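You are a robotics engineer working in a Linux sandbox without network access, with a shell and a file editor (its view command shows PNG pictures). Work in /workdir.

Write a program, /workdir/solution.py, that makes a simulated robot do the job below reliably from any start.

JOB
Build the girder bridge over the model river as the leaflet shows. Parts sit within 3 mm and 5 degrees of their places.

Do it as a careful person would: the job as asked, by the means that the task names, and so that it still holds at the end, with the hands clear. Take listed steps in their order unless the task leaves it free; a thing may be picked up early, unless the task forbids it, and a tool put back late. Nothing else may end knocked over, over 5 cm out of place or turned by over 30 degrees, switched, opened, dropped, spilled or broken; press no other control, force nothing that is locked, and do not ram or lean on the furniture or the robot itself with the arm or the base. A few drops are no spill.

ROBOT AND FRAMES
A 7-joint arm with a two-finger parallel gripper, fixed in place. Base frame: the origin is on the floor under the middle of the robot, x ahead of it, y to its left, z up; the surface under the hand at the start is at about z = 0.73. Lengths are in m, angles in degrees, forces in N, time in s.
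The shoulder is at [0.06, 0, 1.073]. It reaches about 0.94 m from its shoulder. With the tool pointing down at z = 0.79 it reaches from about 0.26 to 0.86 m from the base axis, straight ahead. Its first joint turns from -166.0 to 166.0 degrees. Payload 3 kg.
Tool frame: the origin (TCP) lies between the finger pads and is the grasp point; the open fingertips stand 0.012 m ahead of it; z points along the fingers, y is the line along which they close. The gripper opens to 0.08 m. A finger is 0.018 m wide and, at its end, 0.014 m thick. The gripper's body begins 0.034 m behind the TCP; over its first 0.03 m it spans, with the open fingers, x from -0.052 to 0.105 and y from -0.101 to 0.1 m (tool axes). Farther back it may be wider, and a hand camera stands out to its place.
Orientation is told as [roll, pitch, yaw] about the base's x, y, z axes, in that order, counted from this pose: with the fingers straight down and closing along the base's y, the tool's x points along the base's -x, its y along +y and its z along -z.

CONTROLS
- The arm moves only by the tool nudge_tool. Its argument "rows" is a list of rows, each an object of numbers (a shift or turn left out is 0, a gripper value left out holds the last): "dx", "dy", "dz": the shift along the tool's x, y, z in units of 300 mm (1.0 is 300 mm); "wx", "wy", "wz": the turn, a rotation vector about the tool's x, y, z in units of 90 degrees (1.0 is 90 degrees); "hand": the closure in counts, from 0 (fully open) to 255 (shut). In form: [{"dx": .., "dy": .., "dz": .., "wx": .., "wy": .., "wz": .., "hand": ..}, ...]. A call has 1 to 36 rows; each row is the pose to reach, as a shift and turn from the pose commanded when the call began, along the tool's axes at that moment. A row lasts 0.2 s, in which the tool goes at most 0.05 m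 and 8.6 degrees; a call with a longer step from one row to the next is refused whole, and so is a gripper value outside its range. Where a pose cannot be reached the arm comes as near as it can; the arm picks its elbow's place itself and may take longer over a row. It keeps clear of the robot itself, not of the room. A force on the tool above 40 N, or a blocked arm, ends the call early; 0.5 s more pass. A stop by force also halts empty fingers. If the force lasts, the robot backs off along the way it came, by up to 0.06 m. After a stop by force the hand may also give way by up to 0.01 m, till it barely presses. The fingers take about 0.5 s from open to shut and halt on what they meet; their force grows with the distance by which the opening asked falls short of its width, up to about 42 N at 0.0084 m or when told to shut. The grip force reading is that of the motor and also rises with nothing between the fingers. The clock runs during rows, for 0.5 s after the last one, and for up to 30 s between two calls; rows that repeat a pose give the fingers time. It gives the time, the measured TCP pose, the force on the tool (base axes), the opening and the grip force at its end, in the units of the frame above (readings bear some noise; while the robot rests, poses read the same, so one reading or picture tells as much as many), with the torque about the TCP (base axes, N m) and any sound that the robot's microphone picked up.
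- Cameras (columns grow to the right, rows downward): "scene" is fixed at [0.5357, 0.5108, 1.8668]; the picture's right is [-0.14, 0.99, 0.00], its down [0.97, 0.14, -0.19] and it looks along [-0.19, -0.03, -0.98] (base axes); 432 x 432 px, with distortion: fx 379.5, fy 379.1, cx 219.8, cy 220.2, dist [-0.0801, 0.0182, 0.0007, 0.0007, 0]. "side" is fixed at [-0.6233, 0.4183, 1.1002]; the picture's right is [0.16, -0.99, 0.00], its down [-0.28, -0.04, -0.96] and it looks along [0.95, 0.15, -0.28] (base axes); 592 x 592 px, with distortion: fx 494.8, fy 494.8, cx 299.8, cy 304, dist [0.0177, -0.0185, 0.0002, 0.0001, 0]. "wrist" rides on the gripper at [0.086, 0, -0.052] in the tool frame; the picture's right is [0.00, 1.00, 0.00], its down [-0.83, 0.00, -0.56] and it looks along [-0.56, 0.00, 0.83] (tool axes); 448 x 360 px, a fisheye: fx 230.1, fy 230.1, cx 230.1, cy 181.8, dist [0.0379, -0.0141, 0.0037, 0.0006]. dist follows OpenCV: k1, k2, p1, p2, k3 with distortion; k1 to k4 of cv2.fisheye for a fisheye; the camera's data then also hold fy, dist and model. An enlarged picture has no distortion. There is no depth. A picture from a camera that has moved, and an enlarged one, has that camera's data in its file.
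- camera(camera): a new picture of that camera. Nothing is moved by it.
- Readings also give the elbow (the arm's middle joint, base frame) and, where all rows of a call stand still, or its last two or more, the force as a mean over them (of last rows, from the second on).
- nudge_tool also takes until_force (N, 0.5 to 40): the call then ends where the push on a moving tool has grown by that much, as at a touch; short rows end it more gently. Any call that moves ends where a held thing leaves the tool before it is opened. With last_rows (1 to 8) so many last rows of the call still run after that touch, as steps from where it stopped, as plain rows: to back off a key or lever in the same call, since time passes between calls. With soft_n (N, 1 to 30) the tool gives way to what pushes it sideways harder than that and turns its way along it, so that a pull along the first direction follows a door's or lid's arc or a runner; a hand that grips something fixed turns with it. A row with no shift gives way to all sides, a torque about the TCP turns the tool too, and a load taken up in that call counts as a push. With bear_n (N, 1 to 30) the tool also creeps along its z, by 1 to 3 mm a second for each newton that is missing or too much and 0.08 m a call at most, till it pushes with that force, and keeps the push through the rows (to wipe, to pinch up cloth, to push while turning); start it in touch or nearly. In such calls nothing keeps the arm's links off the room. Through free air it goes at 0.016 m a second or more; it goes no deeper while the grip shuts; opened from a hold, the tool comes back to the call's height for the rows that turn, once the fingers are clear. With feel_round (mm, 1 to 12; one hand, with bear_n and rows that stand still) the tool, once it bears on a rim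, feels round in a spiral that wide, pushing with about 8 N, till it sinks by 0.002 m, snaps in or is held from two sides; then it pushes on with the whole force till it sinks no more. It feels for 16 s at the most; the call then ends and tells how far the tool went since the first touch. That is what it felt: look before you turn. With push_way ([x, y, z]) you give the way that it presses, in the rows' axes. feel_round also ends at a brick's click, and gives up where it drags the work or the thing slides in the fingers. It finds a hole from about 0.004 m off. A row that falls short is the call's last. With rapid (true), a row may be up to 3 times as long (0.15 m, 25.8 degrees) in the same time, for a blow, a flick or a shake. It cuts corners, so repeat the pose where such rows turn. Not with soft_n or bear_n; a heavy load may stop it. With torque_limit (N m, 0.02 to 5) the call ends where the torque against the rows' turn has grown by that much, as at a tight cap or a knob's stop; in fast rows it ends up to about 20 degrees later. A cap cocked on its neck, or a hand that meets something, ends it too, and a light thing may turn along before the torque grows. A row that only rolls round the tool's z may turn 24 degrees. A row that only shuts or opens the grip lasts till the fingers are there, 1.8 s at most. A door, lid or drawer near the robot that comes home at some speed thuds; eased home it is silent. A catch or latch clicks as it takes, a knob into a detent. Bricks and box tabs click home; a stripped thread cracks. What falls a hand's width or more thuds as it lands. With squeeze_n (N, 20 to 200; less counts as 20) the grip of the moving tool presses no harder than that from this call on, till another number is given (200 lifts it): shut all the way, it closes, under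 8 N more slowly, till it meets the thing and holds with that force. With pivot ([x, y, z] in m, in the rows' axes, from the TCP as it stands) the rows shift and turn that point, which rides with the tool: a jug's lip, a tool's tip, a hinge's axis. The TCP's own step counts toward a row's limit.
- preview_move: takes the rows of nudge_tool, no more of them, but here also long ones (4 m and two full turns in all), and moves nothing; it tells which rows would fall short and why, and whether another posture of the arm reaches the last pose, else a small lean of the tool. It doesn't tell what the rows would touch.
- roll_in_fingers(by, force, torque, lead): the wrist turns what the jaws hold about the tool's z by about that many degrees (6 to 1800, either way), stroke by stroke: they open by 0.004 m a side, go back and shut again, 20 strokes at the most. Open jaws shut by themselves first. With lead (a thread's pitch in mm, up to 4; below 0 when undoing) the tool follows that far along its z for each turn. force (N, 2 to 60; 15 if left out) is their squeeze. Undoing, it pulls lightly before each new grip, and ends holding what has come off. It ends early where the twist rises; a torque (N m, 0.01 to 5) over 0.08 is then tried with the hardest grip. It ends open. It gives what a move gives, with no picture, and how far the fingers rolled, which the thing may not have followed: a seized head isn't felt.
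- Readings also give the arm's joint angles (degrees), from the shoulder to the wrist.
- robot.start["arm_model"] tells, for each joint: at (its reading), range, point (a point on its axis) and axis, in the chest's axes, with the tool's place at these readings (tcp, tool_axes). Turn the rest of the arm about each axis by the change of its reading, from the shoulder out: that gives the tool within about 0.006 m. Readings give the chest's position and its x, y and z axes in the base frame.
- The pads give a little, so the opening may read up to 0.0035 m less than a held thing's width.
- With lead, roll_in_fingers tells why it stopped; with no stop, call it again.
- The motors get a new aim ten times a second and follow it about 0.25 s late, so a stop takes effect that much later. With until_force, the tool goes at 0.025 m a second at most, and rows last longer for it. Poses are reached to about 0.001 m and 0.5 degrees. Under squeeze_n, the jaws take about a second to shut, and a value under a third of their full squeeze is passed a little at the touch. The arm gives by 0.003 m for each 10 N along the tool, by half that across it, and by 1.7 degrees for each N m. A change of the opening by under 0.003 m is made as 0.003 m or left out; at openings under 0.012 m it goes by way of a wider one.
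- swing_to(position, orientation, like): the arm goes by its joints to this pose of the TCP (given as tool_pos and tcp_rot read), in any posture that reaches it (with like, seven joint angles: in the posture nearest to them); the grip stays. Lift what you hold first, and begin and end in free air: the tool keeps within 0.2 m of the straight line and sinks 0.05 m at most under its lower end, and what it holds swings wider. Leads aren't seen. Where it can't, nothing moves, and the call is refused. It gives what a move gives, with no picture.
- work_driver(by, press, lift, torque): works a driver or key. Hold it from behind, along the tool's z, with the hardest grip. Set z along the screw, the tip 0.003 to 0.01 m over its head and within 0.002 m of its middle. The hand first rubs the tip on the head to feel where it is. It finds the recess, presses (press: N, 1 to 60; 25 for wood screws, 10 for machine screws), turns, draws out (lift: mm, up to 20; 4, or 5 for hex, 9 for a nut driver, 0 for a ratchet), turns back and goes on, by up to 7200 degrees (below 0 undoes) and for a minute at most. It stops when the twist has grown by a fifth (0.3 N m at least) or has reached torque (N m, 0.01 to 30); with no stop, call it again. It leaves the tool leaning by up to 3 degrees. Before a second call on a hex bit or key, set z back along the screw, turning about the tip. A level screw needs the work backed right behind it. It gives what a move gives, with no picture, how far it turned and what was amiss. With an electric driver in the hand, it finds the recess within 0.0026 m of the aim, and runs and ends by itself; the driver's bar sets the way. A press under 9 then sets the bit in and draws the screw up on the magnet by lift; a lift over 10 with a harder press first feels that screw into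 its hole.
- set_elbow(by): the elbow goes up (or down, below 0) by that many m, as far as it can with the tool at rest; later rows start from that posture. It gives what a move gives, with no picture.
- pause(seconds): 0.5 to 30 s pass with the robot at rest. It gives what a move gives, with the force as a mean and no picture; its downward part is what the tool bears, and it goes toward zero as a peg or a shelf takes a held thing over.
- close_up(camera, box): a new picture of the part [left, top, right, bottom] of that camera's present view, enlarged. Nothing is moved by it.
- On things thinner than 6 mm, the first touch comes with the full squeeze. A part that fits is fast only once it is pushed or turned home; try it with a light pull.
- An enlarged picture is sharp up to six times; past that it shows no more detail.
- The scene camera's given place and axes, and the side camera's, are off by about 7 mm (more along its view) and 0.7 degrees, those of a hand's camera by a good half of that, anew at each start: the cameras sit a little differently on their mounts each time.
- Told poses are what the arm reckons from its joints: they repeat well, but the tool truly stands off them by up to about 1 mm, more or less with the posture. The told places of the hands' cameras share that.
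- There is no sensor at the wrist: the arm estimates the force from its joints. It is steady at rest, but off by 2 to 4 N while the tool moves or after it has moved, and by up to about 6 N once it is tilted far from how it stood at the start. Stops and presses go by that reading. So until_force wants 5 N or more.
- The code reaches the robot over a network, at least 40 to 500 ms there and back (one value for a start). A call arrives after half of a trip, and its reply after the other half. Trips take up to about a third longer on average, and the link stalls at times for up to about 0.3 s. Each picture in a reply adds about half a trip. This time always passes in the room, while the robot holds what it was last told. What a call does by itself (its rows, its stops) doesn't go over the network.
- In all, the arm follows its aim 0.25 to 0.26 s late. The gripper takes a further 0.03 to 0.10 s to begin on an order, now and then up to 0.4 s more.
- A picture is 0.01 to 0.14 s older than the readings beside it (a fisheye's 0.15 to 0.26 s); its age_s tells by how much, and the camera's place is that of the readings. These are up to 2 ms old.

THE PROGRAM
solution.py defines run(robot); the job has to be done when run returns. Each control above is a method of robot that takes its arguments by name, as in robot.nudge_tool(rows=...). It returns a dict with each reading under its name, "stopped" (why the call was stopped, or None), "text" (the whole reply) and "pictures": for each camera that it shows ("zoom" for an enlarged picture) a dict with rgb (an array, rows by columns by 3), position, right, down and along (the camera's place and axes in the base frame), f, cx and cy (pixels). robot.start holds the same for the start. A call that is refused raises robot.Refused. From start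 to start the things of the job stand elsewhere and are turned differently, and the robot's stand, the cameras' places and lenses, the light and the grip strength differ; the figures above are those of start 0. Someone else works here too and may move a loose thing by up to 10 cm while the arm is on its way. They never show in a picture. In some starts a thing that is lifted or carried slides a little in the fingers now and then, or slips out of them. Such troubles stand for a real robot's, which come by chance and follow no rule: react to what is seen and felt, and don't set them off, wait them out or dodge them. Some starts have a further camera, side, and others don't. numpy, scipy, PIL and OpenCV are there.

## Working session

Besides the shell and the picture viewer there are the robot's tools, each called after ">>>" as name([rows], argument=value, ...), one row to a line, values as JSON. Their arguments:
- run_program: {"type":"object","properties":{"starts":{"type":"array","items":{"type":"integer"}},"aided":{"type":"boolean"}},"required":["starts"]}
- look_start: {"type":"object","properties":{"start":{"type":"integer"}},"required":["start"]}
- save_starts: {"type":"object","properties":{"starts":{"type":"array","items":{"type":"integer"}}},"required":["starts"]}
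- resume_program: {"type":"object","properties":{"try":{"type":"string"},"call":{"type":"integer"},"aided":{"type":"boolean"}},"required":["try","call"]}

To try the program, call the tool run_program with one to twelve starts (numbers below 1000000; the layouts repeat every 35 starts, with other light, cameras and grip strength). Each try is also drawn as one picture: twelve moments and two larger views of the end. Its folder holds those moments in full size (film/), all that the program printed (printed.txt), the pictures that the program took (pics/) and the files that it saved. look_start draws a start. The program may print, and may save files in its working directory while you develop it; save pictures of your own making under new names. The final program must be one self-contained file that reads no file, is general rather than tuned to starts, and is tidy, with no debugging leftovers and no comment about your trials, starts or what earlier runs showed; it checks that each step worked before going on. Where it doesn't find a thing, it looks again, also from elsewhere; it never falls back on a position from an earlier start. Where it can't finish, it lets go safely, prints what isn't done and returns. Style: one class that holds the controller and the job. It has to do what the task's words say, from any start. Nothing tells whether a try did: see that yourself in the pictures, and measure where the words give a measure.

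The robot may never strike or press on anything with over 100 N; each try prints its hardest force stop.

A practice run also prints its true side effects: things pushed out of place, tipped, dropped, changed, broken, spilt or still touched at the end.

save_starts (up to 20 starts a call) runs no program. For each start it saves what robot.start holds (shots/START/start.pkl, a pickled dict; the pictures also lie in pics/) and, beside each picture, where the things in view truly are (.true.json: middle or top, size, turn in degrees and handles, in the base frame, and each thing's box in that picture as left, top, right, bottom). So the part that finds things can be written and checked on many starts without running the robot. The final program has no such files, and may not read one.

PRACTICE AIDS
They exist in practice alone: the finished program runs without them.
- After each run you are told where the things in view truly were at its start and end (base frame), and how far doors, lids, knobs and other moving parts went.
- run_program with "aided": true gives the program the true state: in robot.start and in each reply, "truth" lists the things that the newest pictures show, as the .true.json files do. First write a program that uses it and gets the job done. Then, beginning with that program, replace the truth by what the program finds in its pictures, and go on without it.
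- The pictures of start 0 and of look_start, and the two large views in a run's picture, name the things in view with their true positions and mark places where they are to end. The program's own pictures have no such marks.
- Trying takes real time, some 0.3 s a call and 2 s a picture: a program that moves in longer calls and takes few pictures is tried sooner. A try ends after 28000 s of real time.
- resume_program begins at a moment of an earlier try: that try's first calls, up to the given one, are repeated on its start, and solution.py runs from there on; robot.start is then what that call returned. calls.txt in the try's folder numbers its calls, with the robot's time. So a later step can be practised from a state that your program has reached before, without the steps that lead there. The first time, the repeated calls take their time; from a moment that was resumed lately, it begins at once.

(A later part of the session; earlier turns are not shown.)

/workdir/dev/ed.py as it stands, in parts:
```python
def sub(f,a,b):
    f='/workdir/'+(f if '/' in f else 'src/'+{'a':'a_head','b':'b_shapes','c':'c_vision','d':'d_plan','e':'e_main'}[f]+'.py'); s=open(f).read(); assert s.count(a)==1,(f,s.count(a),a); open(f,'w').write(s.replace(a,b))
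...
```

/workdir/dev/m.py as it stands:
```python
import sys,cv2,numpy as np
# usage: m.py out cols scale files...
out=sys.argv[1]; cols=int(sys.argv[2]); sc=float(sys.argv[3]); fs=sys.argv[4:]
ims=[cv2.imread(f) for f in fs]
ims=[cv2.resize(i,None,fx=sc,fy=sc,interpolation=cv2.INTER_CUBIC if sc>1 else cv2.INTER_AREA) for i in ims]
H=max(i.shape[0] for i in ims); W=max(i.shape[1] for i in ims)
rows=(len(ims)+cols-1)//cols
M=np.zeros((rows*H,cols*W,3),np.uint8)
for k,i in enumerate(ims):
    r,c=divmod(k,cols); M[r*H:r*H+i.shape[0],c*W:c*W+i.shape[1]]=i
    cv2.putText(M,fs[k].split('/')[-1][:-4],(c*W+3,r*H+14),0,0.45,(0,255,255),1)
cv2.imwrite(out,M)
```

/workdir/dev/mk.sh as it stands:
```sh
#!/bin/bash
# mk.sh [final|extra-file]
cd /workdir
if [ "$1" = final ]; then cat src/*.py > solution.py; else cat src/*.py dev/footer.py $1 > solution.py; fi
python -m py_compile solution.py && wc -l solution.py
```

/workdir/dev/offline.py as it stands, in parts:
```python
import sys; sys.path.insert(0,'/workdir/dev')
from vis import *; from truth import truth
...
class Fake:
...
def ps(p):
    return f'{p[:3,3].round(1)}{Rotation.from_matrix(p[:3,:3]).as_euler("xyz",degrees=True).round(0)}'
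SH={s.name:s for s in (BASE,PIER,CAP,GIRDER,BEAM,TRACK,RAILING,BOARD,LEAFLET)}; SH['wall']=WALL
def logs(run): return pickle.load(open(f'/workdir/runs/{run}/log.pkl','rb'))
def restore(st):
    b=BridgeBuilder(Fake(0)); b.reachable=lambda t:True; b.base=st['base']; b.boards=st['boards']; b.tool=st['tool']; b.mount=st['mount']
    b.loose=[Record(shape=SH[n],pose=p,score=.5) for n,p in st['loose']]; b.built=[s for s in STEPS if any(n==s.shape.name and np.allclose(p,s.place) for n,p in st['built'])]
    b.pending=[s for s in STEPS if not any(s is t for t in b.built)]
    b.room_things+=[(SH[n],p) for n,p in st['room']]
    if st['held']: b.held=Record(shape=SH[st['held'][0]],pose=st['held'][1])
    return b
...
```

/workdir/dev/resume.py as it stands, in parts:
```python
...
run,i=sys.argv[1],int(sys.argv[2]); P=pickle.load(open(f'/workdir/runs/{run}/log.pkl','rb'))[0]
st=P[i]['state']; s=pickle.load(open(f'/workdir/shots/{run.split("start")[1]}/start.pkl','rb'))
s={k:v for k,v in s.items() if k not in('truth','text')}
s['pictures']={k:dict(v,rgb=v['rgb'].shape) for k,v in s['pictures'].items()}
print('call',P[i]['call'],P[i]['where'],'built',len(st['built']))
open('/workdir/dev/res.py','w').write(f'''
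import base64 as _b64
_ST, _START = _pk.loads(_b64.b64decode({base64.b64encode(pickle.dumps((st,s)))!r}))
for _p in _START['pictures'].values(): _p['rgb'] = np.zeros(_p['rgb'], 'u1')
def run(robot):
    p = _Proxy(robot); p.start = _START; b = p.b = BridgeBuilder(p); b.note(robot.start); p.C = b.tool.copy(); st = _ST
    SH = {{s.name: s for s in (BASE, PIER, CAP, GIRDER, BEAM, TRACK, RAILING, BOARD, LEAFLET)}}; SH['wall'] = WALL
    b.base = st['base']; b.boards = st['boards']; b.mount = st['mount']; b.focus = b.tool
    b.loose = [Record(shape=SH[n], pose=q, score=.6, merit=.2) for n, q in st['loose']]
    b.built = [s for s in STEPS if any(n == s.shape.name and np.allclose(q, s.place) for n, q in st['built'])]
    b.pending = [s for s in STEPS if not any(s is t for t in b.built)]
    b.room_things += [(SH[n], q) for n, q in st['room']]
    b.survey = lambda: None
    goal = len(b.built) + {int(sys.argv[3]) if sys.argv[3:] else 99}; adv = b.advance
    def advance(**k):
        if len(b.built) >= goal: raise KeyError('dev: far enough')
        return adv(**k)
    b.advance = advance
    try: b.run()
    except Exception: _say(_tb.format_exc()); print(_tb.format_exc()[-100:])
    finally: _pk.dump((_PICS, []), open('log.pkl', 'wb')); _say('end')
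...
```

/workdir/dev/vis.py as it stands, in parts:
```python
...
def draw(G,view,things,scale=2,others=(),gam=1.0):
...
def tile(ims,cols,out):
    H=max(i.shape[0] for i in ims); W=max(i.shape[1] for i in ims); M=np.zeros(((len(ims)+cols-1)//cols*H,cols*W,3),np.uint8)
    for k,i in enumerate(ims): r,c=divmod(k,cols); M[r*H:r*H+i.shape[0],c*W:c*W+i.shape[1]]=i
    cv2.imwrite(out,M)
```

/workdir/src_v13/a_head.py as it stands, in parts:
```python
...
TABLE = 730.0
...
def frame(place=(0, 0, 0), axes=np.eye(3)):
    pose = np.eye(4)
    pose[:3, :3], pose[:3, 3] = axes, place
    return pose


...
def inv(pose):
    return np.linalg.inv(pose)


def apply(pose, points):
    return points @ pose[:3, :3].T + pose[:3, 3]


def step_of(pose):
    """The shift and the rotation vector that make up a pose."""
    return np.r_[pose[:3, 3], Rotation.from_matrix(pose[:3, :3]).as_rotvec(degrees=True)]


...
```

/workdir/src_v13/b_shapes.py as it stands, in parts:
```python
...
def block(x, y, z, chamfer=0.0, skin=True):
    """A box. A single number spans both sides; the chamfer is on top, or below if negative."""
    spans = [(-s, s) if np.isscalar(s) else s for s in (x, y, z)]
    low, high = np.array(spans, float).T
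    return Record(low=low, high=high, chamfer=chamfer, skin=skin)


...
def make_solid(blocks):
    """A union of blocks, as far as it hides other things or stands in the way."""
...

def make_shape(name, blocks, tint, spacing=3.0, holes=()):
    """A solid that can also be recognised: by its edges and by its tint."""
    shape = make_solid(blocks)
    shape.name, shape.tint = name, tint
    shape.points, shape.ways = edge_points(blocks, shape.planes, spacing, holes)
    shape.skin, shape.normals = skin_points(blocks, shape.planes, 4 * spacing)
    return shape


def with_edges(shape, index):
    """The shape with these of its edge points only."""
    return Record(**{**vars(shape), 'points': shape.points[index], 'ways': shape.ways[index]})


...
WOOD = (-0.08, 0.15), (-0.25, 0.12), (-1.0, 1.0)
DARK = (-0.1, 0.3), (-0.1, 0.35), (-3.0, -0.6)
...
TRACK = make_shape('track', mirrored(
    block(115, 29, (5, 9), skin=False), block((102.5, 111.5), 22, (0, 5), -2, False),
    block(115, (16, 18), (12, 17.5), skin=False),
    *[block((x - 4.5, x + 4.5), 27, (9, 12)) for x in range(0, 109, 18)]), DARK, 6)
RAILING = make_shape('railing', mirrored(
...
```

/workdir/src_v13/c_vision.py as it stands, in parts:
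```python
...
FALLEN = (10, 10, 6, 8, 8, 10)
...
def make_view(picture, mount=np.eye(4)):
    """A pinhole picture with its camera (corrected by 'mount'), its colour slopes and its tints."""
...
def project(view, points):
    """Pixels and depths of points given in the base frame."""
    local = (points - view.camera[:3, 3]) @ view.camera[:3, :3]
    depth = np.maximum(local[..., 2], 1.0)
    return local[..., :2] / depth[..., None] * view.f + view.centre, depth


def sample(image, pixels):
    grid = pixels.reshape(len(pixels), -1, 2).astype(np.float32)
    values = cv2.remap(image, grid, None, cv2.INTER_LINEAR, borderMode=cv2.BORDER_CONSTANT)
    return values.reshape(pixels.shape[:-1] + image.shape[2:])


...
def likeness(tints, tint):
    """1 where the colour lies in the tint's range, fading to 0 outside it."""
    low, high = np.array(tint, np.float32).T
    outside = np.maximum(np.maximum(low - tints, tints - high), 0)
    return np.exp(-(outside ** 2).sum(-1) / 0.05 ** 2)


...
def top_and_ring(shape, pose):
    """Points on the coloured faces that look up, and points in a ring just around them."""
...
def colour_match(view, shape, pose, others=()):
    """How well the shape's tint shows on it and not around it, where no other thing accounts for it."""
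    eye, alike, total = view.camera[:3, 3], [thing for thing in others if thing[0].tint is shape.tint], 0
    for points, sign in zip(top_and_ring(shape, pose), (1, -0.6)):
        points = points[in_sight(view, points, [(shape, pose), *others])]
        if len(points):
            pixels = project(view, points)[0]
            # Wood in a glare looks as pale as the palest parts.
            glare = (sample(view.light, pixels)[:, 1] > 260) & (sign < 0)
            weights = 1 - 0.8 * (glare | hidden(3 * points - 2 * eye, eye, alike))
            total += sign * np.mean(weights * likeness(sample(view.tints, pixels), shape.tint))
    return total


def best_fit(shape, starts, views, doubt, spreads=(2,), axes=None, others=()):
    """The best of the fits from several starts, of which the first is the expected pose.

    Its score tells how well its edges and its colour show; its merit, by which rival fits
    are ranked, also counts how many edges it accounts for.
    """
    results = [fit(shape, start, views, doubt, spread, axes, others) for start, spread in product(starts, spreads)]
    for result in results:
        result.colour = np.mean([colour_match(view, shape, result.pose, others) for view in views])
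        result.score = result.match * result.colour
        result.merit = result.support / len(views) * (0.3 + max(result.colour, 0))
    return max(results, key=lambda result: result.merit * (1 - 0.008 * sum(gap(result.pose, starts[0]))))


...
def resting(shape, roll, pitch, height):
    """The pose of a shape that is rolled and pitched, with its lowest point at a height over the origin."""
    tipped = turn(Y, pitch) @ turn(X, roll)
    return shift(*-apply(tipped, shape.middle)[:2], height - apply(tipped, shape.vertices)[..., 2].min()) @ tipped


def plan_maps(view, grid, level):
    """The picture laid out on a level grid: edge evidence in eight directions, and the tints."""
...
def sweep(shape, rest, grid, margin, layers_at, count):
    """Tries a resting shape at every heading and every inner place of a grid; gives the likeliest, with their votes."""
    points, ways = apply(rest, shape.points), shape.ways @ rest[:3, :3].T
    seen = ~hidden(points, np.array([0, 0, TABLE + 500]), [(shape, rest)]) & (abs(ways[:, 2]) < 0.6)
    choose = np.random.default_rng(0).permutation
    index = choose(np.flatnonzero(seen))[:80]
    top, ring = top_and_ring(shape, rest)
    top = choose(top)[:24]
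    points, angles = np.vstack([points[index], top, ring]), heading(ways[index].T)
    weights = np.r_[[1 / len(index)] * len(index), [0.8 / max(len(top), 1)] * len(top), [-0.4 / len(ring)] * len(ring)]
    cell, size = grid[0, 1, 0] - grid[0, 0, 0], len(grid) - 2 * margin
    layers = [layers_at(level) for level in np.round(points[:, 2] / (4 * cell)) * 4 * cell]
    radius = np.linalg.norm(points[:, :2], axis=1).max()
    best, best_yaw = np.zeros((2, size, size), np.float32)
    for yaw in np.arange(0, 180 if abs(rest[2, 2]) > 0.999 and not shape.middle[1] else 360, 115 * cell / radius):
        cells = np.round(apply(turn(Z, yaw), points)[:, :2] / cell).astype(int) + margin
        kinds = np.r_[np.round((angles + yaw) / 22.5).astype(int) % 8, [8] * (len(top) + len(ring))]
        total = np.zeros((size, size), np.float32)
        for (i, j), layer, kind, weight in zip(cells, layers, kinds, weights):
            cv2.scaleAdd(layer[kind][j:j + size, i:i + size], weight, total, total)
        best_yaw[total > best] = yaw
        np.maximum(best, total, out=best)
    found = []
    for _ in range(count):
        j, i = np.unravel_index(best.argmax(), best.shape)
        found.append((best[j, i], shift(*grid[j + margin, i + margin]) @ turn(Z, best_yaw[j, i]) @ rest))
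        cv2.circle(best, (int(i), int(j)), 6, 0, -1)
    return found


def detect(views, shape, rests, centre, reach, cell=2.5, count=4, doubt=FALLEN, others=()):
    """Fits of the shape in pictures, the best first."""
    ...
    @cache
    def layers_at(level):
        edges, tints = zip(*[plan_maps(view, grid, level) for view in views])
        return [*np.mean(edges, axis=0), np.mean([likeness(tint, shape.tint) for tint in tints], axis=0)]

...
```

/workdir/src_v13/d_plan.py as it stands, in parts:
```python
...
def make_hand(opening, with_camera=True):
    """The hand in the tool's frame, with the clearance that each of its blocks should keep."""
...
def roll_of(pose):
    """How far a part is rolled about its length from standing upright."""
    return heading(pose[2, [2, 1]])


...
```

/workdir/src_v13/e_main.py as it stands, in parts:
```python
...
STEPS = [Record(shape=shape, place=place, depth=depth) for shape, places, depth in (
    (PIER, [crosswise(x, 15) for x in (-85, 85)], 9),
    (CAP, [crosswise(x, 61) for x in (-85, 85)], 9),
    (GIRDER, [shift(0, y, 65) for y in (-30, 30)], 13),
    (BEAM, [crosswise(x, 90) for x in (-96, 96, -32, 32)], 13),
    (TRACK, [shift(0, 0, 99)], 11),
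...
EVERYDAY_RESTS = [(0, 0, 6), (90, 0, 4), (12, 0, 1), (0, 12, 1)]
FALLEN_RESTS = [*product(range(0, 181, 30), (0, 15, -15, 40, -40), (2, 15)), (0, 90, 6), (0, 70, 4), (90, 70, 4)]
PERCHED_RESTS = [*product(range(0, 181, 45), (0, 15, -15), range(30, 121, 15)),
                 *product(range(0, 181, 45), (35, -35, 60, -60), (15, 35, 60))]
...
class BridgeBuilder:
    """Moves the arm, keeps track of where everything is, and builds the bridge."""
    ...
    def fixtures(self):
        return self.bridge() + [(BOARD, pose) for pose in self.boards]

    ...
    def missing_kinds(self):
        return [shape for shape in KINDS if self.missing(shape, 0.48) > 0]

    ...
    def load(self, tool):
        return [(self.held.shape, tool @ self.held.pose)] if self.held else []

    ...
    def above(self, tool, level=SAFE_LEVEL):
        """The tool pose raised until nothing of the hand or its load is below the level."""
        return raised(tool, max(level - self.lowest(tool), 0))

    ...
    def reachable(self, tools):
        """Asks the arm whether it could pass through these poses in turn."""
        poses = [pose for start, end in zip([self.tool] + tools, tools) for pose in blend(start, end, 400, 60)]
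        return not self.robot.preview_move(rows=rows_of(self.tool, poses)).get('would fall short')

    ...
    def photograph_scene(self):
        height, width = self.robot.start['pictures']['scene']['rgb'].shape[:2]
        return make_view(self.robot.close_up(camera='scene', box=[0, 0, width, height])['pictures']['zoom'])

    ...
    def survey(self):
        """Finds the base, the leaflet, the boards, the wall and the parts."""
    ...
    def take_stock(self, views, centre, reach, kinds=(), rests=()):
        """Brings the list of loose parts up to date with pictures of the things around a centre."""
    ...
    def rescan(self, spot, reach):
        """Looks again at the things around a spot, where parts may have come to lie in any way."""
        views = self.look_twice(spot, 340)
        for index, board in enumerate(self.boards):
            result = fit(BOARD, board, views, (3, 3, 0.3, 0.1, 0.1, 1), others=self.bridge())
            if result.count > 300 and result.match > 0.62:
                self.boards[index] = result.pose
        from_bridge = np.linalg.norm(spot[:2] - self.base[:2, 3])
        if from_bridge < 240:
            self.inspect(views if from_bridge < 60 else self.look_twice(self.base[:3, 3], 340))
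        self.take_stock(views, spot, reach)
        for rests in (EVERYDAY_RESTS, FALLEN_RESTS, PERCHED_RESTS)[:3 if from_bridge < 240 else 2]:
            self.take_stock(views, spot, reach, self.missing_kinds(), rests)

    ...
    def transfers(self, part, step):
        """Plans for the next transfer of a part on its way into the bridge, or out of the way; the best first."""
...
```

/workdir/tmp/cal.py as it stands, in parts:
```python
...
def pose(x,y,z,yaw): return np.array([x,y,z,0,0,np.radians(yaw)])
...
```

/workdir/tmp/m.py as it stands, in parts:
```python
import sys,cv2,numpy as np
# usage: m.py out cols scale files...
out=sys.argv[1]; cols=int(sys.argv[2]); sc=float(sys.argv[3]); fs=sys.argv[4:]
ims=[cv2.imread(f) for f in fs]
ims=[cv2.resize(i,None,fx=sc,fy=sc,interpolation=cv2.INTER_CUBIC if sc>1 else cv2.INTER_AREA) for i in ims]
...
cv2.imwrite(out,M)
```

```bash
cd /workdir; sed -n 1,60p src/b_shapes.py; cat dev/ed.py; cat dev/truth.py; for s in 2020 2027; do awk '{print $1,$2,$4}' runs/051_start$s/calls.txt | sed -n '1,20p;325,345p' | tr '\n' ';' | sed 's/nudge_tool/n/g; s/close_up/C/g; s/preview_move/p/g'; echo; done; grep -n "" runs/049_start1099/log.txt | grep -E "!!|loose|UNKNOWN" | sed -n 18,40p | cut -c1-200
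```

```text
# ---------------------------------------------------------------- shapes

def block(x, y, z, chamfer=0.0, skin=True):
    """A box. A single number spans both sides; the chamfer is on top, or below if negative."""
    spans = [(-s, s) if np.isscalar(s) else s for s in (x, y, z)]
    low, high = np.array(spans, float).T
    return Record(low=low, high=high, chamfer=chamfer, skin=skin)


def mirrored(*blocks):
    """The blocks with their mirror images in x and y."""
    found = {}
    for b, sx, sy in product(blocks, (1, -1), (1, -1)):
        ends = np.sort([b.low * (sx, sy, 1), b.high * (sx, sy, 1)], axis=0)
        found[tuple(ends.flat)] = block(*ends.T, b.chamfer, b.skin)
    return list(found.values())


def planes_of(b):
    """Rows (n, d) such that n.p <= d inside the block."""
    up, end = (1, b.high[2]) if b.chamfer >= 0 else (-1, -b.low[2])
    rows = [np.r_[s * axis, max(s * axis @ b.low, s * axis @ b.high)]
            for axis, s in product((X, Y, Z), (1, -1))]
    rows += [(row + (0, 0, up, end - abs(b.chamfer))) / 2 ** 0.5 for row in rows[:4]]
    return np.array(rows)


def edges_of(b):
    """The edges of a block and of its chamfer, as pairs of points."""
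    cut = abs(b.chamfer)
    levels = [(b.low[2], 0), (b.high[2], 0)]
    if b.chamfer > 0:
        levels[1:] = [(b.high[2] - cut, 0), (b.high[2], cut)]
    elif b.chamfer < 0:
        levels[:1] = [(b.low[2], cut), (b.low[2] + cut, 0)]
    rings = []
    for z, inset in levels:
        (x0, y0), (x1, y1) = b.low[:2] + inset, b.high[:2] - inset
        rings.append(np.array([(x0, y0, z), (x1, y0, z), (x1, y1, z), (x0, y1, z)]))
    edges = [pair for ring in rings for pair in zip(ring, np.roll(ring, 1, axis=0))]
    return edges + [pair for lower, upper in zip(rings, rings[1:]) for pair in zip(lower, upper)]


def inside(planes, points):
    return (points @ planes[..., :3].transpose(0, 2, 1) <= planes[:, None, :, 3]).all(2).any(0)


def make_solid(blocks):
    """A union of blocks, as far as it hides other things or stands in the way."""
    lows, highs = np.array([b.low for b in blocks]), np.array([b.high for b in blocks])
    low, high = lows.min(0), highs.max(0)
    return Record(lows=lows, highs=highs, low=low, high=high, middle=(low + high) / 2,
                  vertices=np.array([list(product(*zip(b.low, b.high))) for b in blocks]),
                  planes=np.array([planes_of(b) for b in blocks]))


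def edge_points(blocks, planes, spacing, holes):
    """Points on the creases of a union of blocks and on the rims of its holes, with their directions."""
    points, ways = [], []
    for start, end in (edge for b in blocks for edge in edges_of(b)):
def sub(f,a,b):
    f='/workdir/'+(f if '/' in f else 'src/'+{'a':'a_head','b':'b_shapes','c':'c_vision','d':'d_plan','e':'e_main'}[f]+'.py'); s=open(f).read(); assert s.count(a)==1,(f,s.count(a),a); open(f,'w').write(s.replace(a,b))
def span(f,a,b,new):
    f='/workdir/'+(f if '/' in f else 'src/'+{'a':'a_head','b':'b_shapes','c':'c_vision','d':'d_plan','e':'e_main'}[f]+'.py'); s=open(f).read(); i=s.index(a); j=s.index(b,i+1) if b else len(s); open(f,'w').write(s[:i]+new+s[j:])
import json,glob,numpy as np
def truth(i):
    out=[]
    for f in sorted(glob.glob(f'/workdir/shots/{i}/pics/*.true.json')):
        for t in json.load(open(f))['things']:
            if not any(o['name']==t['name'] and o['centre']==t['centre'] for o in out): out.append(t)
    return out
if __name__=='__main__':
  for i in range(35):
    T=truth(i)
    print('==',i,len(T))
    s=''
    for t in sorted(T,key=lambda t:t['name']):
        c=t['centre']
        s+=f" {t['name'].split()[-1][:5]}({c[0]:.2f},{c[1]:.2f},{c[2]:.3f},r{np.hypot(c[0]-.06,c[1]):.2f},y{t['yaw']:.0f}"+(f",T{t['tilt']}" if t['tilt'] else '')+")"
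    print(s)
1 0.2 C;2 4.2 n;3 4.4 C;4 7.6 n;5 7.8 C;6 8.8 C;7 10.2 p;8 13.1 n;9 13.4 C;10 13.8 p;11 18.1 n;12 18.4 C;13 18.8 p;14 23.0 n;15 23.2 C;16 24.3 p;17 28.8 n;18 29.1 C;19 29.4 p;20 32.8 n;325 584.8 n;326 585.0 C;327 585.4 p;328 587.7 n;329 587.9 C;330 618.2 p;331 620.8 n;332 621.0 C;333 621.4 p;334 623.7 n;335 623.9 C;336 624.3 p;337 626.9 n;338 627.1 C;339 627.5 p;340 629.8 n;341 630.0 C;342 660.3 p;343 663.7 n;344 663.9 C;345 664.2 p;
1 0.1 C;2 4.4 n;3 4.5 C;4 5.4 C;5 6.5 p;6 9.4 n;7 9.5 C;8 9.8 p;9 14.0 n;10 14.1 C;11 14.5 p;12 18.5 n;13 19.8 set_elbow;14 19.9 C;15 20.8 p;16 25.2 n;17 26.2 n;18 26.4 C;19 26.6 p;20 29.8 n;325 512.2 p;326 512.3 p;327 514.6 n;328 514.7 C;329 517.0 n;330 518.0 set_elbow;331 518.2 C;332 520.0 n;333 521.0 n;334 521.2 p;335 525.5 n;336 526.8 set_elbow;337 526.9 C;338 527.1 p;339 531.4 n;340 531.5 C;341 532.2 p;342 537.6 n;343 538.6 n;344 538.8 C;345 539.0 p;
297:[  880]   loose girder [595.6 460 745.7][87.9 2.2 -96.3] 0.67
298:[  880]   loose cross beam [472.1 311.2 734.9][83.6 -0.3 -135.4] 0.68
482:[ 1208] !! go the cross beam has slipped from the fingers []
490:[ 1220]   loose cross beam [119 655.3 744.1][92.8 -1.3 42.7] 0.6
543:[ 1600] !! approach there is no way to grip the cross beam []
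564:[ 1684] !! approach there is no way to grip the cross beam []
583:[ 1771] !! approach there is no way to grip the cross beam []
613:[ 1886] !! approach there is no way to grip the cross beam []
632:[ 1973] !! approach there is no way to grip the cross beam []
651:[ 2052] !! approach there is no way to grip the cross beam []
682:[ 2145] !! approach there is no way to grip the cross beam []
701:[ 2216] !! approach there is no way to grip the cross beam []
720:[ 2288] !! approach there is no way to grip the cross beam []
```

```bash
cd /workdir; cat > dev/plain.py <<'E'
"""state of a run of the final build, from a replay of its survey pictures"""
import sys; sys.path.insert(0,'/workdir/dev')
from offline import *
import json,os,base64
def shots(run):
    d=f'/workdir/runs/{run}'; calls=[int(l.split()[0]) for l in open(d+'/calls.txt') if 'close_up' in l]
    fs=sorted(glob.glob(d+'/pics/*_zoom.png'),key=lambda f:int(os.path.basename(f).split('_')[0]))
    return [(c,f) for c,f in zip(calls,fs)]
def pic(f): return dict(json.load(open(f[:-4]+'.json')),rgb=cv2.imread(f)[:,:,::-1].copy())
def surveyed(run):
    c=f'/workdir/tmp/{run}.pkl'
    if not os.path.exists(c):
        r=Fake(int(run.split('start')[1])); it=iter(shots(run))
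        r.close_up=lambda **k:{'pictures':{'zoom':pic(next(it)[1])}}
        b=BridgeBuilder(r); b.reachable=lambda t:True; b.travel=lambda *a:None; b.rescan=lambda *a:None; b.survey()
        pickle.dump(dict(base=b.base,boards=b.boards,loose=[(p.shape.name,p.pose) for p in b.loose],built=[],held=None,tool=b.tool,mount=b.mount,room=[(getattr(s,'name','wall'),p) for s,p in b.room_things[1:]]),open(c,'wb'))
    return pickle.load(open(c,'rb'))
def view_at(b,f):
    v=make_view(pic(f),b.mount); v.hand=[(make_hand(80,False),v.told@inv(b.camera_on_hand))]; return v
def harness(run,st,steps=99,focus=None):
    s=pickle.load(open(f'/workdir/shots/{run.split("start")[1]}/start.pkl','rb'))
    s={k:v for k,v in s.items() if k not in('truth','text')}
    s['pictures']={k:dict(v,rgb=v['rgb'].shape) for k,v in s['pictures'].items()}
    src=open('/workdir/dev/resume.py').read(); body=src[src.index("for _p in _START"):src.rindex("''')")].replace('{{','{').replace('}}','}').replace('{int(sys.argv[3]) if sys.argv[3:] else 99}',str(steps))
    body=body.replace('b.survey = lambda: None',f'b.survey = lambda: b.rescan(np.array({list(focus)}), 200)' if focus else 'b.survey = lambda: None')
    return f"\nimport base64 as _b64\n_ST, _START = _pk.loads(_b64.b64decode({base64.b64encode(pickle.dumps((st,s)))!r}))\n"+body
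E
cat > tmp/p1.py <<'E'
import sys; sys.path.insert(0,'/workdir/dev')
from plain import *
run=sys.argv[1]
st=surveyed(run); print(ps(st['base']),step_of(st['mount']),[ps(p) for p in st['boards']],[(n,ps(p)) for n,p in st['loose'] if n in('railing','track')],[n for n,p in st['room']])
print([(c,os.path.basename(f)[:-9]) for c,f in shots(run) if 300<c<350])
E
python tmp/p1.py 051_start2020 & python tmp/p1.py 051_start2027; wait
```

```text
[431.8 450.  730.4][ 0.  0. 27.] [ 5.32  2.16 10.54  0.05 -0.47 -0.27] ['[187.  658.  729.9][ -0.  -0. -40.]', '[622.9 247.  729.4][ -0.  -0. -47.]'] [('track', '[629.9 253.1 738.8][  0.   0. -47.]'), ('railing', '[677.7 297.6 738.1][ -0.  -0. -47.]'), ('railing', '[235.1 714.5 740.2][ -0.  -0. -40.]')] ['leaflet', 'wall']
[(302, '342'), (305, '345'), (308, '348'), (311, '351'), (314, '355'), (317, '358'), (320, '362'), (323, '365'), (326, '368'), (329, '372'), (332, '376'), (335, '379'), (338, '382'), (341, '385'), (344, '389'), (347, '392')]
[381.8 463.8 730.2][ 0.  0. 54.] [-2.21 -2.21 -6.34 -0.24  0.19 -0.25] ['[168.7 682.8 729.5][ -0.  -0. -50.]', '[606.3 272.2 729.3][ -0.  -0. -50.]'] [('track', '[613.7 277.8 738.8][  1.  -0. 130.]'), ('railing', '[664.  319.8 737.6][ -1.  -0. -50.]'), ('railing', '[225.7 730.7 738.9][ -1.   0. -50.]')] ['leaflet', 'wall']
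[(301, '339'), (304, '342'), (307, '345'), (310, '348'), (315, '354'), (318, '357'), (321, '360'), (324, '363'), (328, '368'), (331, '371'), (337, '377'), (340, '380'), (344, '384'), (347, '388')]
```

```bash
cd /workdir; cat > tmp/e1.py <<'E'
import sys; sys.path.insert(0,'/workdir/dev')
from ed import *
sub('b','''def make_shape(name, blocks, tint, spacing=3.0, holes=()):
    """A solid that can also be recognised: by its edges and by its tint."""
    shape = make_solid(blocks)
    shape.name, shape.tint = name, tint
''','''def make_shape(name, blocks, tint, spacing=3.0, holes=(), underside=None):
    """A solid that can also be recognised: by its edges and by its tint."""
    shape = make_solid(blocks)
    shape.name, shape.tint, shape.underside = name, tint, underside or tint
''')
sub('b','''def with_edges(shape, index):''','''def tint_of(shape, pose):
    """The tint that a shape shows from above."""
    return shape.tint if pose[2, 2] > -0.3 else shape.underside


def with_edges(shape, index):''')
sub('b','''    block(115, (16, 18), (12, 17.5), skin=False),
    *[block((x - 4.5, x + 4.5), 27, (9, 12)) for x in range(0, 109, 18)]), DARK, 6)''','''    block(100, 25, (5, 6)), block(115, (16, 18), (12, 17.5), skin=False),
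    *[block((x - 4.5, x + 4.5), 27, (9, 12)) for x in range(0, 109, 18)]), DARK, 6, underside=WOOD)''')
sub('c','''    eye, alike, total = view.camera[:3, 3], [thing for thing in others if thing[0].tint is shape.tint], 0
''','''    eye, tint, total = view.camera[:3, 3], tint_of(shape, pose), 0
    alike = [thing for thing in others if thing[0].tint is tint]
''')
sub('c','likeness(sample(view.tints, pixels), shape.tint))','likeness(sample(view.tints, pixels), tint))')
sub('c','''    layers = [layers_at(level) for level in np.round(points[:, 2] / (4 * cell)) * 4 * cell]''','''    layers = [layers_at(level, tint_of(shape, rest)) for level in np.round(points[:, 2] / (4 * cell)) * 4 * cell]''')
sub('c','''    def layers_at(level):
        edges, tints = zip(*[plan_maps(view, grid, level) for view in views])
        return [*np.mean(edges, axis=0), np.mean([likeness(tint, shape.tint) for tint in tints], axis=0)]''','''    def layers_at(level, tint):
        edges, colours = zip(*[plan_maps(view, grid, level) for view in views])
        return [*np.mean(edges, axis=0), np.mean([likeness(colour, tint) for colour in colours], axis=0)]''')
E
python tmp/e1.py; cat > tmp/p2.py <<'E'
import sys; sys.path.insert(0,'/workdir/dev')
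from plain import *
run='051_start2020'; st=surveyed(run); st['built']=[(s.shape.name,s.place) for s in STEPS[:10]]; st['loose']=[l for l in st['loose'] if l[0]=='railing']
S=[f for c,f in shots(run) if c>=302]; ims=[]
for k in (0,2,4,6,8,10):
    b=restore(st); views=[view_at(b,f) for f in S[k:k+2]]; t0=time.time()
    v=views[0]; c=v.camera; spot=c[:3,3]+c[:3,2]*(c[2,3]-TABLE)/-c[2,2]
    for name,rests in (('fallen',FALLEN_RESTS),('perched',PERCHED_RESTS)):
        fits=detect(views,TRACK,[resting(TRACK,r,p,TABLE+h) for r,p,h in rests],spot,200,others=b.fixtures())
        print(k,name,spot.round(),[(ps(f.pose),f'{f.match:.2f} {f.colour:.2f} {f.merit:.2f}') for f in fits[:3]],f'{time.time()-t0:.0f}s')
    b.take_stock(views,spot,200,[TRACK],FALLEN_RESTS)
    T=[p for p in b.loose if p.shape is TRACK]; print('   stock',[(ps(p.pose),round(p.score,2)) for p in T])
    ims.append(draw(G,v,[(p.shape,p.pose) for p in T],1))
tile(ims,3,'/workdir/tmp/a.png')
E
timeout 560 python tmp/p2.py
```

```text
0 fallen [570. 450. 730.] [('[498.9 305.9 753.3][-179.    2.  176.]', '0.61 0.28 0.04'), ('[672.1 410.7 773. ][117.  -1. -48.]', '0.37 0.24 0.02'), ('[662.6 424.7 772.3][121.  -1. -48.]', '0.36 0.22 0.02')] 17s
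0 perched [570. 450. 730.] [('[575.  400.5 861.1][136.  15. -40.]', '0.35 0.27 0.02'), ('[602.1 435.8 863.8][134.   0. -40.]', '0.31 0.59 0.01'), ('[626.6 420.4 845.6][136.  14. -39.]', '0.30 0.47 0.01')] 48sTraceback (most recent call last):
  File "/workdir/tmp/p2.py", line 11, in <module>
    b.take_stock(views,spot,200,[TRACK],FALLEN_RESTS)
    ~~~~~~~~~~~~^^^^^^^^^^^^^^^^^^^^^^^^^^^^^^^^^^^^^
  File "bridge", line 1212, in take_stock
  File "bridge", line 1212, in <lambda>
AttributeError: 'types.SimpleNamespace' object has no attribute 'merit'
```

View /workdir/tmp/a.png

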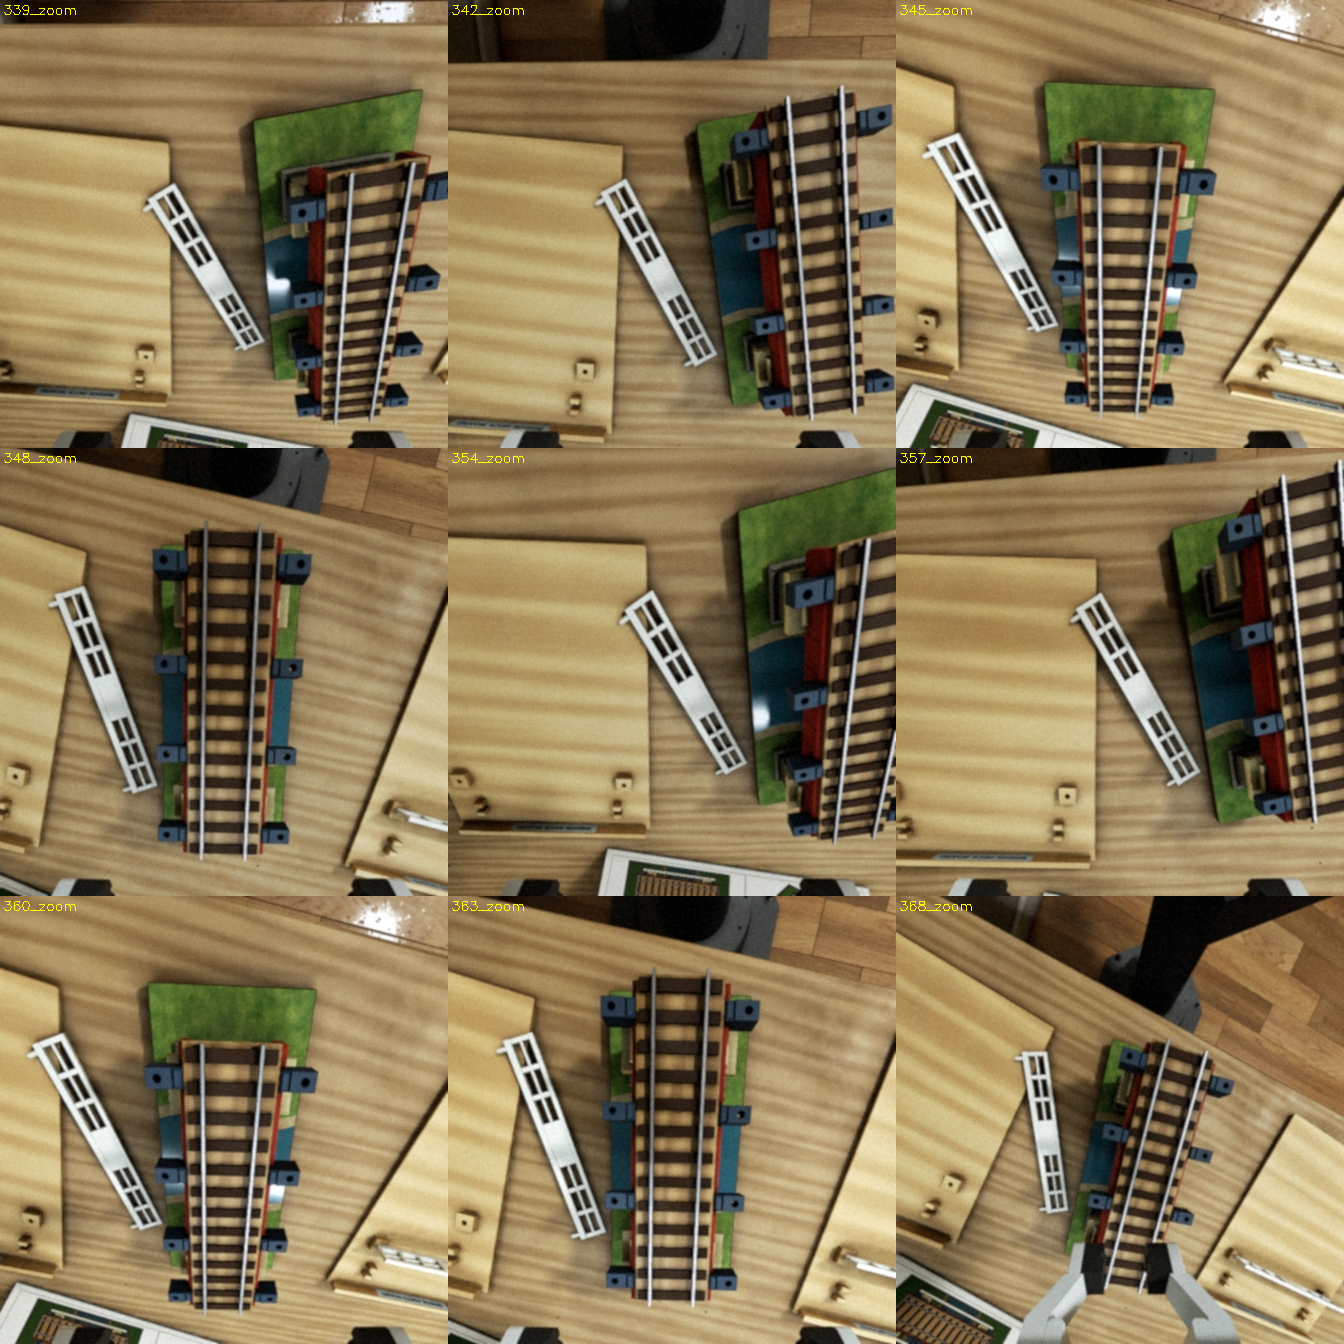

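```bash
cd /workdir; cat > tmp/e2.py <<'E'
import sys; sys.path.insert(0,'/workdir/dev')
from ed import *
sub('c','''    for points, sign in zip(top_and_ring(shape, pose), (1, -0.6)):''','''    for points, sign in zip(top_and_ring(shape, pose), (1, -0.25 if tint is WOOD else -0.6)):''')
sub('dev/offline.py',"pose=p,score=.5) for n,p in st['loose']]","pose=p,score=.5,merit=.1) for n,p in st['loose']]")
E
python tmp/e2.py; sed -i "s/for name,rests in (('fallen',FALLEN_RESTS),('perched',PERCHED_RESTS)):/for name,rests in ():/; s/for k in (0,2,4,6,8,10):/for k in map(int,sys.argv[2:]):/; s#tile(ims,3,'/workdir/tmp/a.png')#tile(ims,4,sys.argv[1])#" tmp/p2.py; export OMP_NUM_THREADS=1; timeout 500 python tmp/p2.py tmp/a1.png 0 2 4 6 & timeout 500 python tmp/p2.py tmp/a2.png 8 10 12 14; wait; python dev/m.py tmp/a.png 1 0.75 tmp/a1.png tmp/a2.png
```

```text
   stock [('[498.9 306.  753.5][-178.    3.  176.]', np.float64(0.29))]
   stock [('[466.5 382.5 762.1][  94.    0. -153.]', np.float64(0.3))]
   stock []
   stock []
   stock []
   stock [('[496.4 306.4 754.4][-177.    4.  176.]', np.float64(0.3))]
   stock []
   stock []
```

View /workdir/tmp/a.png

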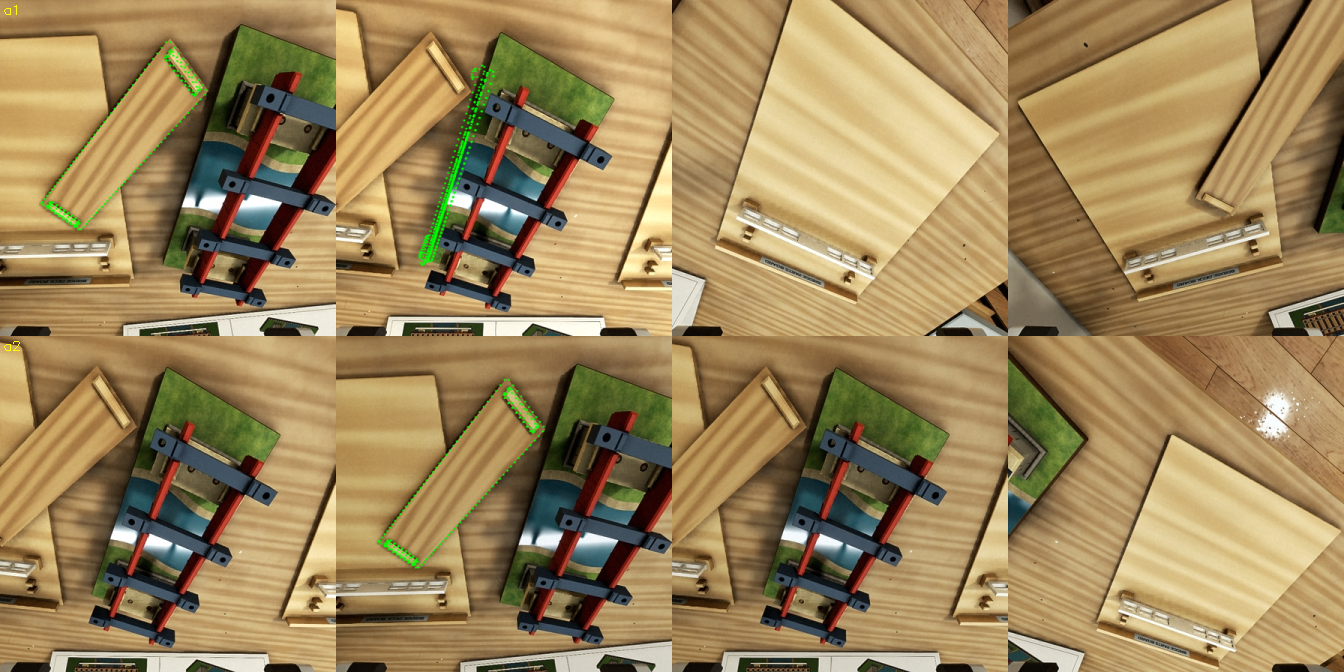

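```bash
cd /workdir; cat > tmp/p3.py <<'E'
import sys; sys.path.insert(0,'/workdir/dev')
from plain import *
run='051_start2020'; st=surveyed(run); st['built']=[(s.shape.name,s.place) for s in STEPS[:10]]; st['loose']=[l for l in st['loose'] if l[0]=='railing']
S=[f for c,f in shots(run) if c>=302]
true=frame((498.9,306,753.5),Rotation.from_euler('xyz',(-178,3,176),degrees=True).as_matrix())
sw=G['sweep']; votes=[]
def sweep(shape,rest,*a):
    r=sw(shape,rest,*a); votes.extend(r); return r
G['sweep']=sweep
for k in map(int,sys.argv[1:]):
    b=restore(st); views=[view_at(b,f) for f in S[k:k+2]]
    v=views[0]; c=v.camera; spot=c[:3,3]+c[:3,2]*(c[2,3]-TABLE)/-c[2,2]
    f=best_fit(TRACK,[true],views,FALLEN,others=b.fixtures()); print(k,ps(f.pose),f'{f.match:.2f} {f.colour:.2f} {f.merit:.3f} {f.count}')
    for v in views:
        top,ring=top_and_ring(TRACK,f.pose); t=sample(v.tints,project(v,top)[0][None])[0]; print('   tints',len(top),np.percentile(t,(10,50,90),axis=0).T.round(2).tolist(),likeness(t,WOOD).mean().round(2))
    votes.clear(); fits=detect(views,TRACK,[resting(TRACK,r,p,TABLE+h) for r,p,h in FALLEN_RESTS],spot,200,others=b.fixtures())
    votes.sort(key=lambda g:-g[0]); print('   top votes',[(round(float(a),2),round(roll_of(p))) for a,p in votes[:16:2]],'true',[(i,round(float(a),2),round(roll_of(p))) for i,(a,p) in enumerate(votes) if np.linalg.norm(apply(p,TRACK.middle)-apply(true,TRACK.middle))<15][:5])
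    print('   fits',[(ps(f.pose),f'{f.match:.2f} {f.colour:.2f} {f.merit:.3f} {f.count}') for f in fits[:3]])
E
export OMP_NUM_THREADS=1; timeout 500 python tmp/p3.py 0 2 > tmp/o1 & timeout 500 python tmp/p3.py 6 8 > tmp/o2; wait; cat tmp/o1 tmp/o2
```

```text
0 [498.9 306.  753.5][-178.    3.  176.] 0.61 0.46 0.051 460
   tints 27 [[-0.03, -0.01, 0.06], [-0.07, -0.03, 0.0], [-0.06, 0.13, 0.21]] 1.0
   tints 27 [[0.0, 0.03, 0.08], [-0.12, -0.08, -0.04], [-0.16, 0.01, 0.09]] 1.0
   top votes [(1.22, 120), (1.2, 120), (1.19, 180), (1.18, 90), (1.17, 120), (1.17, 90), (1.17, 120), (1.16, 120)] true [(4, 1.19, 180), (18, 1.15, 180), (29, 1.12, 150)]
   fits [('[498.9 305.9 753.3][-179.    2.  176.]', '0.61 0.46 0.051 460'), ('[672.1 410.7 773. ][117.  -1. -48.]', '0.37 0.51 0.032 844'), ('[662.6 424.7 772.3][121.  -1. -48.]', '0.36 0.53 0.030 802')]
2 [498.4 305.4 753. ][-178.    3.  176.] 0.63 0.44 0.040 350
   tints 27 [[-0.01, 0.01, 0.08], [-0.13, -0.08, -0.03], [-0.12, 0.07, 0.14]] 1.0
   tints 27 [[0.01, 0.04, 0.11], [-0.19, -0.14, -0.06], [-0.19, 0.0, 0.05]] 1.0
   top votes [(1.23, 90), (1.19, 180), (1.17, 180), (1.15, 180), (1.15, 150), (1.14, 90), (1.13, 180), (1.13, 90)] true []
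   fits [('[465.9 382.3 763.5][  94.   -1. -153.]', '0.43 0.68 0.072 1008'), ('[493.7 396.5 762.6][  93.   -0. -153.]', '0.28 0.52 0.009 815'), ('[461.1 381.  764. ][  92.    2. -153.]', '0.27 0.67 0.008 785')]
6 [497.2 307.6 753.3][-176.    4.  176.] 0.62 0.49 0.051 426
   tints 27 [[-0.05, -0.02, 0.01], [0.0, 0.03, 0.05], [-0.0, 0.14, 0.2]] 1.0
   tints 27 [[-0.1, -0.07, 0.03], [-0.02, 0.08, 0.14], [0.01, 0.23, 0.33]] 0.91
   top votes [(1.25, 120), (1.24, 120), (1.23, 120), (1.22, 120), (1.19, 120), (1.18, 120), (1.17, 120), (1.16, 120)] true []
   fits [('[762.3 316.5 774.3][121.  -5. -49.]', '0.37 0.52 0.034 833'), ('[736.9 342.5 774.5][120.   1. -46.]', '0.39 0.40 0.033 841'), ('[715.  366.2 774.1][120.  -1. -48.]', '0.36 0.44 0.027 850')]
8 [498.3 305.8 753. ][-178.    3.  176.] 0.62 0.44 0.040 350
   tints 27 [[-0.01, 0.0, 0.08], [-0.13, -0.08, -0.03], [-0.12, 0.06, 0.13]] 1.0
   tints 27 [[0.01, 0.04, 0.11], [-0.19, -0.13, -0.06], [-0.2, 0.0, 0.04]] 1.0
   top votes [(1.24, 90), (1.22, 90), (1.19, 180), (1.18, 180), (1.16, 90), (1.16, 90), (1.16, 180), (1.15, 150)] true []
   fits [('[472.3 386.6 765.3][  93.   -1. -154.]', '0.31 0.66 0.021 853'), ('[457.  379.6 767. ][  92.    3. -153.]', '0.30 0.64 0.015 823'), ('[493.1 397.4 765.4][  92.   -1. -153.]', '0.26 0.66 0.004 818')]
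```

```bash
cd /workdir; cat > tmp/e3.py <<'E'
import sys; sys.path.insert(0,'/workdir/dev')
from ed import *
sub('c','(1, -0.25 if tint is WOOD else -0.6)','(1, -0.6)')
sub('c','''    eye, tint, total = view.camera[:3, 3], tint_of(shape, pose), 0
    alike = [thing for thing in others if thing[0].tint is tint]
''','''    eye, alike, total = view.camera[:3, 3], [thing for thing in others if thing[0].tint is shape.tint], 0
''')
sub('c','likeness(sample(view.tints, pixels), tint))','likeness(sample(view.tints, pixels), tint_of(shape, pose)))')
sub('c','''        result.score = result.match * result.colour
''','''        if tint_of(shape, result.pose) is WOOD:
            # Wood on wood is told by its edges rather than by its colour.
            result.colour = min(result.colour * (result.match / 0.43) ** 2, 1)
        result.score = result.match * result.colour
''')
sub('e','''FALLEN_RESTS = [''','''UPTURNED_RESTS = [(180, 0, 4), (172, 0, 1), (180, 5, 1)]
FALLEN_RESTS = [''')
sub('e','(EVERYDAY_RESTS, FALLEN_RESTS, PERCHED_RESTS)[:3 if from_bridge < 240 else 2]','(EVERYDAY_RESTS, UPTURNED_RESTS, FALLEN_RESTS, PERCHED_RESTS)[:4 if from_bridge < 240 else 3]')
E
python tmp/e3.py; cat > tmp/p2.py <<'E'
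import sys; sys.path.insert(0,'/workdir/dev')
from plain import *
run='051_start2020'; st=surveyed(run); st['built']=[(s.shape.name,s.place) for s in STEPS[:10]]; st['loose']=[l for l in st['loose'] if l[0]=='railing']
S=[f for c,f in shots(run) if c>=302]
for k in map(int,sys.argv[1:]):
    b=restore(st); views=[view_at(b,f) for f in S[k:k+2]]; t0=time.time()
    v=views[0]; c=v.camera; spot=c[:3,3]+c[:3,2]*(c[2,3]-TABLE)/-c[2,2]
    for rests in (EVERYDAY_RESTS,UPTURNED_RESTS,FALLEN_RESTS):
        b.take_stock(views,spot,200,[s for s in b.missing_kinds() if s is TRACK],rests)
        T=[p for p in b.loose if p.shape is TRACK]; print(k,'   stock',[(ps(p.pose),round(float(p.score),2)) for p in T],f'{time.time()-t0:.0f}s')
    if T and k==0:
        P=b.transfers(T[0],STEPS[10]); print(len(P),[(round(float(p.cost),1),p.rough,ps(p.grasp),ps(p.goal)) for p in P[:3]],f'{time.time()-t0:.0f}s')
E
export OMP_NUM_THREADS=1; timeout 500 python tmp/p2.py 0 2 4 > tmp/o1 & timeout 500 python tmp/p2.py 6 8 10 14 > tmp/o2; wait; cat tmp/o1 tmp/o2
```

```text
0    stock [] 5s
0    stock [('[498.9 305.9 753.5][-179.    2.  176.]', 0.57)] 9s
0    stock [('[498.9 305.9 753.5][-179.    3.  176.]', 0.57)] 9s
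12 [(19.2, False, '[-14.   -0.   -4.5][  0. -30. 180.]', '[536.7 272.6 852.9][ -59.   90. -135.]'), (19.2, False, '[-14.   -0.   -4.5][  0. -30. 180.]', '[500.2 238.5 853. ][ -59.   90. -135.]'), (19.2, False, '[-14.   -0.   -4.5][  0. -30. 180.]', '[532.7 270.5 852.9][ -89.   90. -135.]')] 14s
2    stock [] 5s
2    stock [] 9s
2    stock [('[466.5 382.5 762.1][  94.    0. -153.]', 0.3)] 30s
4    stock [] 4s
4    stock [] 7s
4    stock [] 29s
6    stock [] 4s
6    stock [] 7s
6    stock [] 26s
8    stock [] 5s
8    stock [] 9s
8    stock [] 33s
10    stock [] 7s
10    stock [('[499.2 305.9 752.9][-178.    3.  176.]', 0.56)] 11s
10    stock [('[499.1 305.9 752.9][-178.    3.  176.]', 0.57)] 11s
14    stock [] 4s
14    stock [] 8s
14    stock [] 30s
```

```bash
cd /workdir; cat > tmp/h1.py <<'E'
import sys; sys.path.insert(0,'/workdir/dev')
from plain import *
run='051_start2020'; st=surveyed(run); st['built']=[(s.shape.name,s.place) for s in STEPS[:10]]; st['loose']=[l for l in st['loose'] if l[0]=='railing']
open('/workdir/dev/res2020.py','w').write(harness(run,st,1,(560,350,730)))
run='051_start2027'; st=surveyed(run); st['built']=[(s.shape.name,s.place) for s in STEPS[:11]]; st['loose']=[l for l in st['loose'] if l[0]=='railing' and l[1][0,3]<300]
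open('/workdir/dev/res2027.py','w').write(harness(run,st,99,(480,400,730)))
E
python tmp/h1.py; dev/mk.sh dev/res2020.py; sed -n 294,303p runs/051_start2020/calls.txt; sed -n 292,302p runs/051_start2027/calls.txt
```

```text
1805 solution.py
294 470.4 s nudge_tool
295 472.9 s nudge_tool
296 474.2 s nudge_tool
297 475.7 s nudge_tool
298 478.4 s nudge_tool
299 479.4 s nudge_tool
300 479.6 s preview_move
301 485.4 s nudge_tool
302 485.6 s close_up
303 486.0 s preview_move
292 418.1 s close_up
293 419.7 s nudge_tool
294 422.1 s nudge_tool
295 423.4 s nudge_tool
296 424.8 s nudge_tool
297 427.5 s nudge_tool
298 428.3 s nudge_tool
299 428.4 s preview_move
300 431.1 s nudge_tool
301 431.2 s close_up
302 431.4 s preview_move
```

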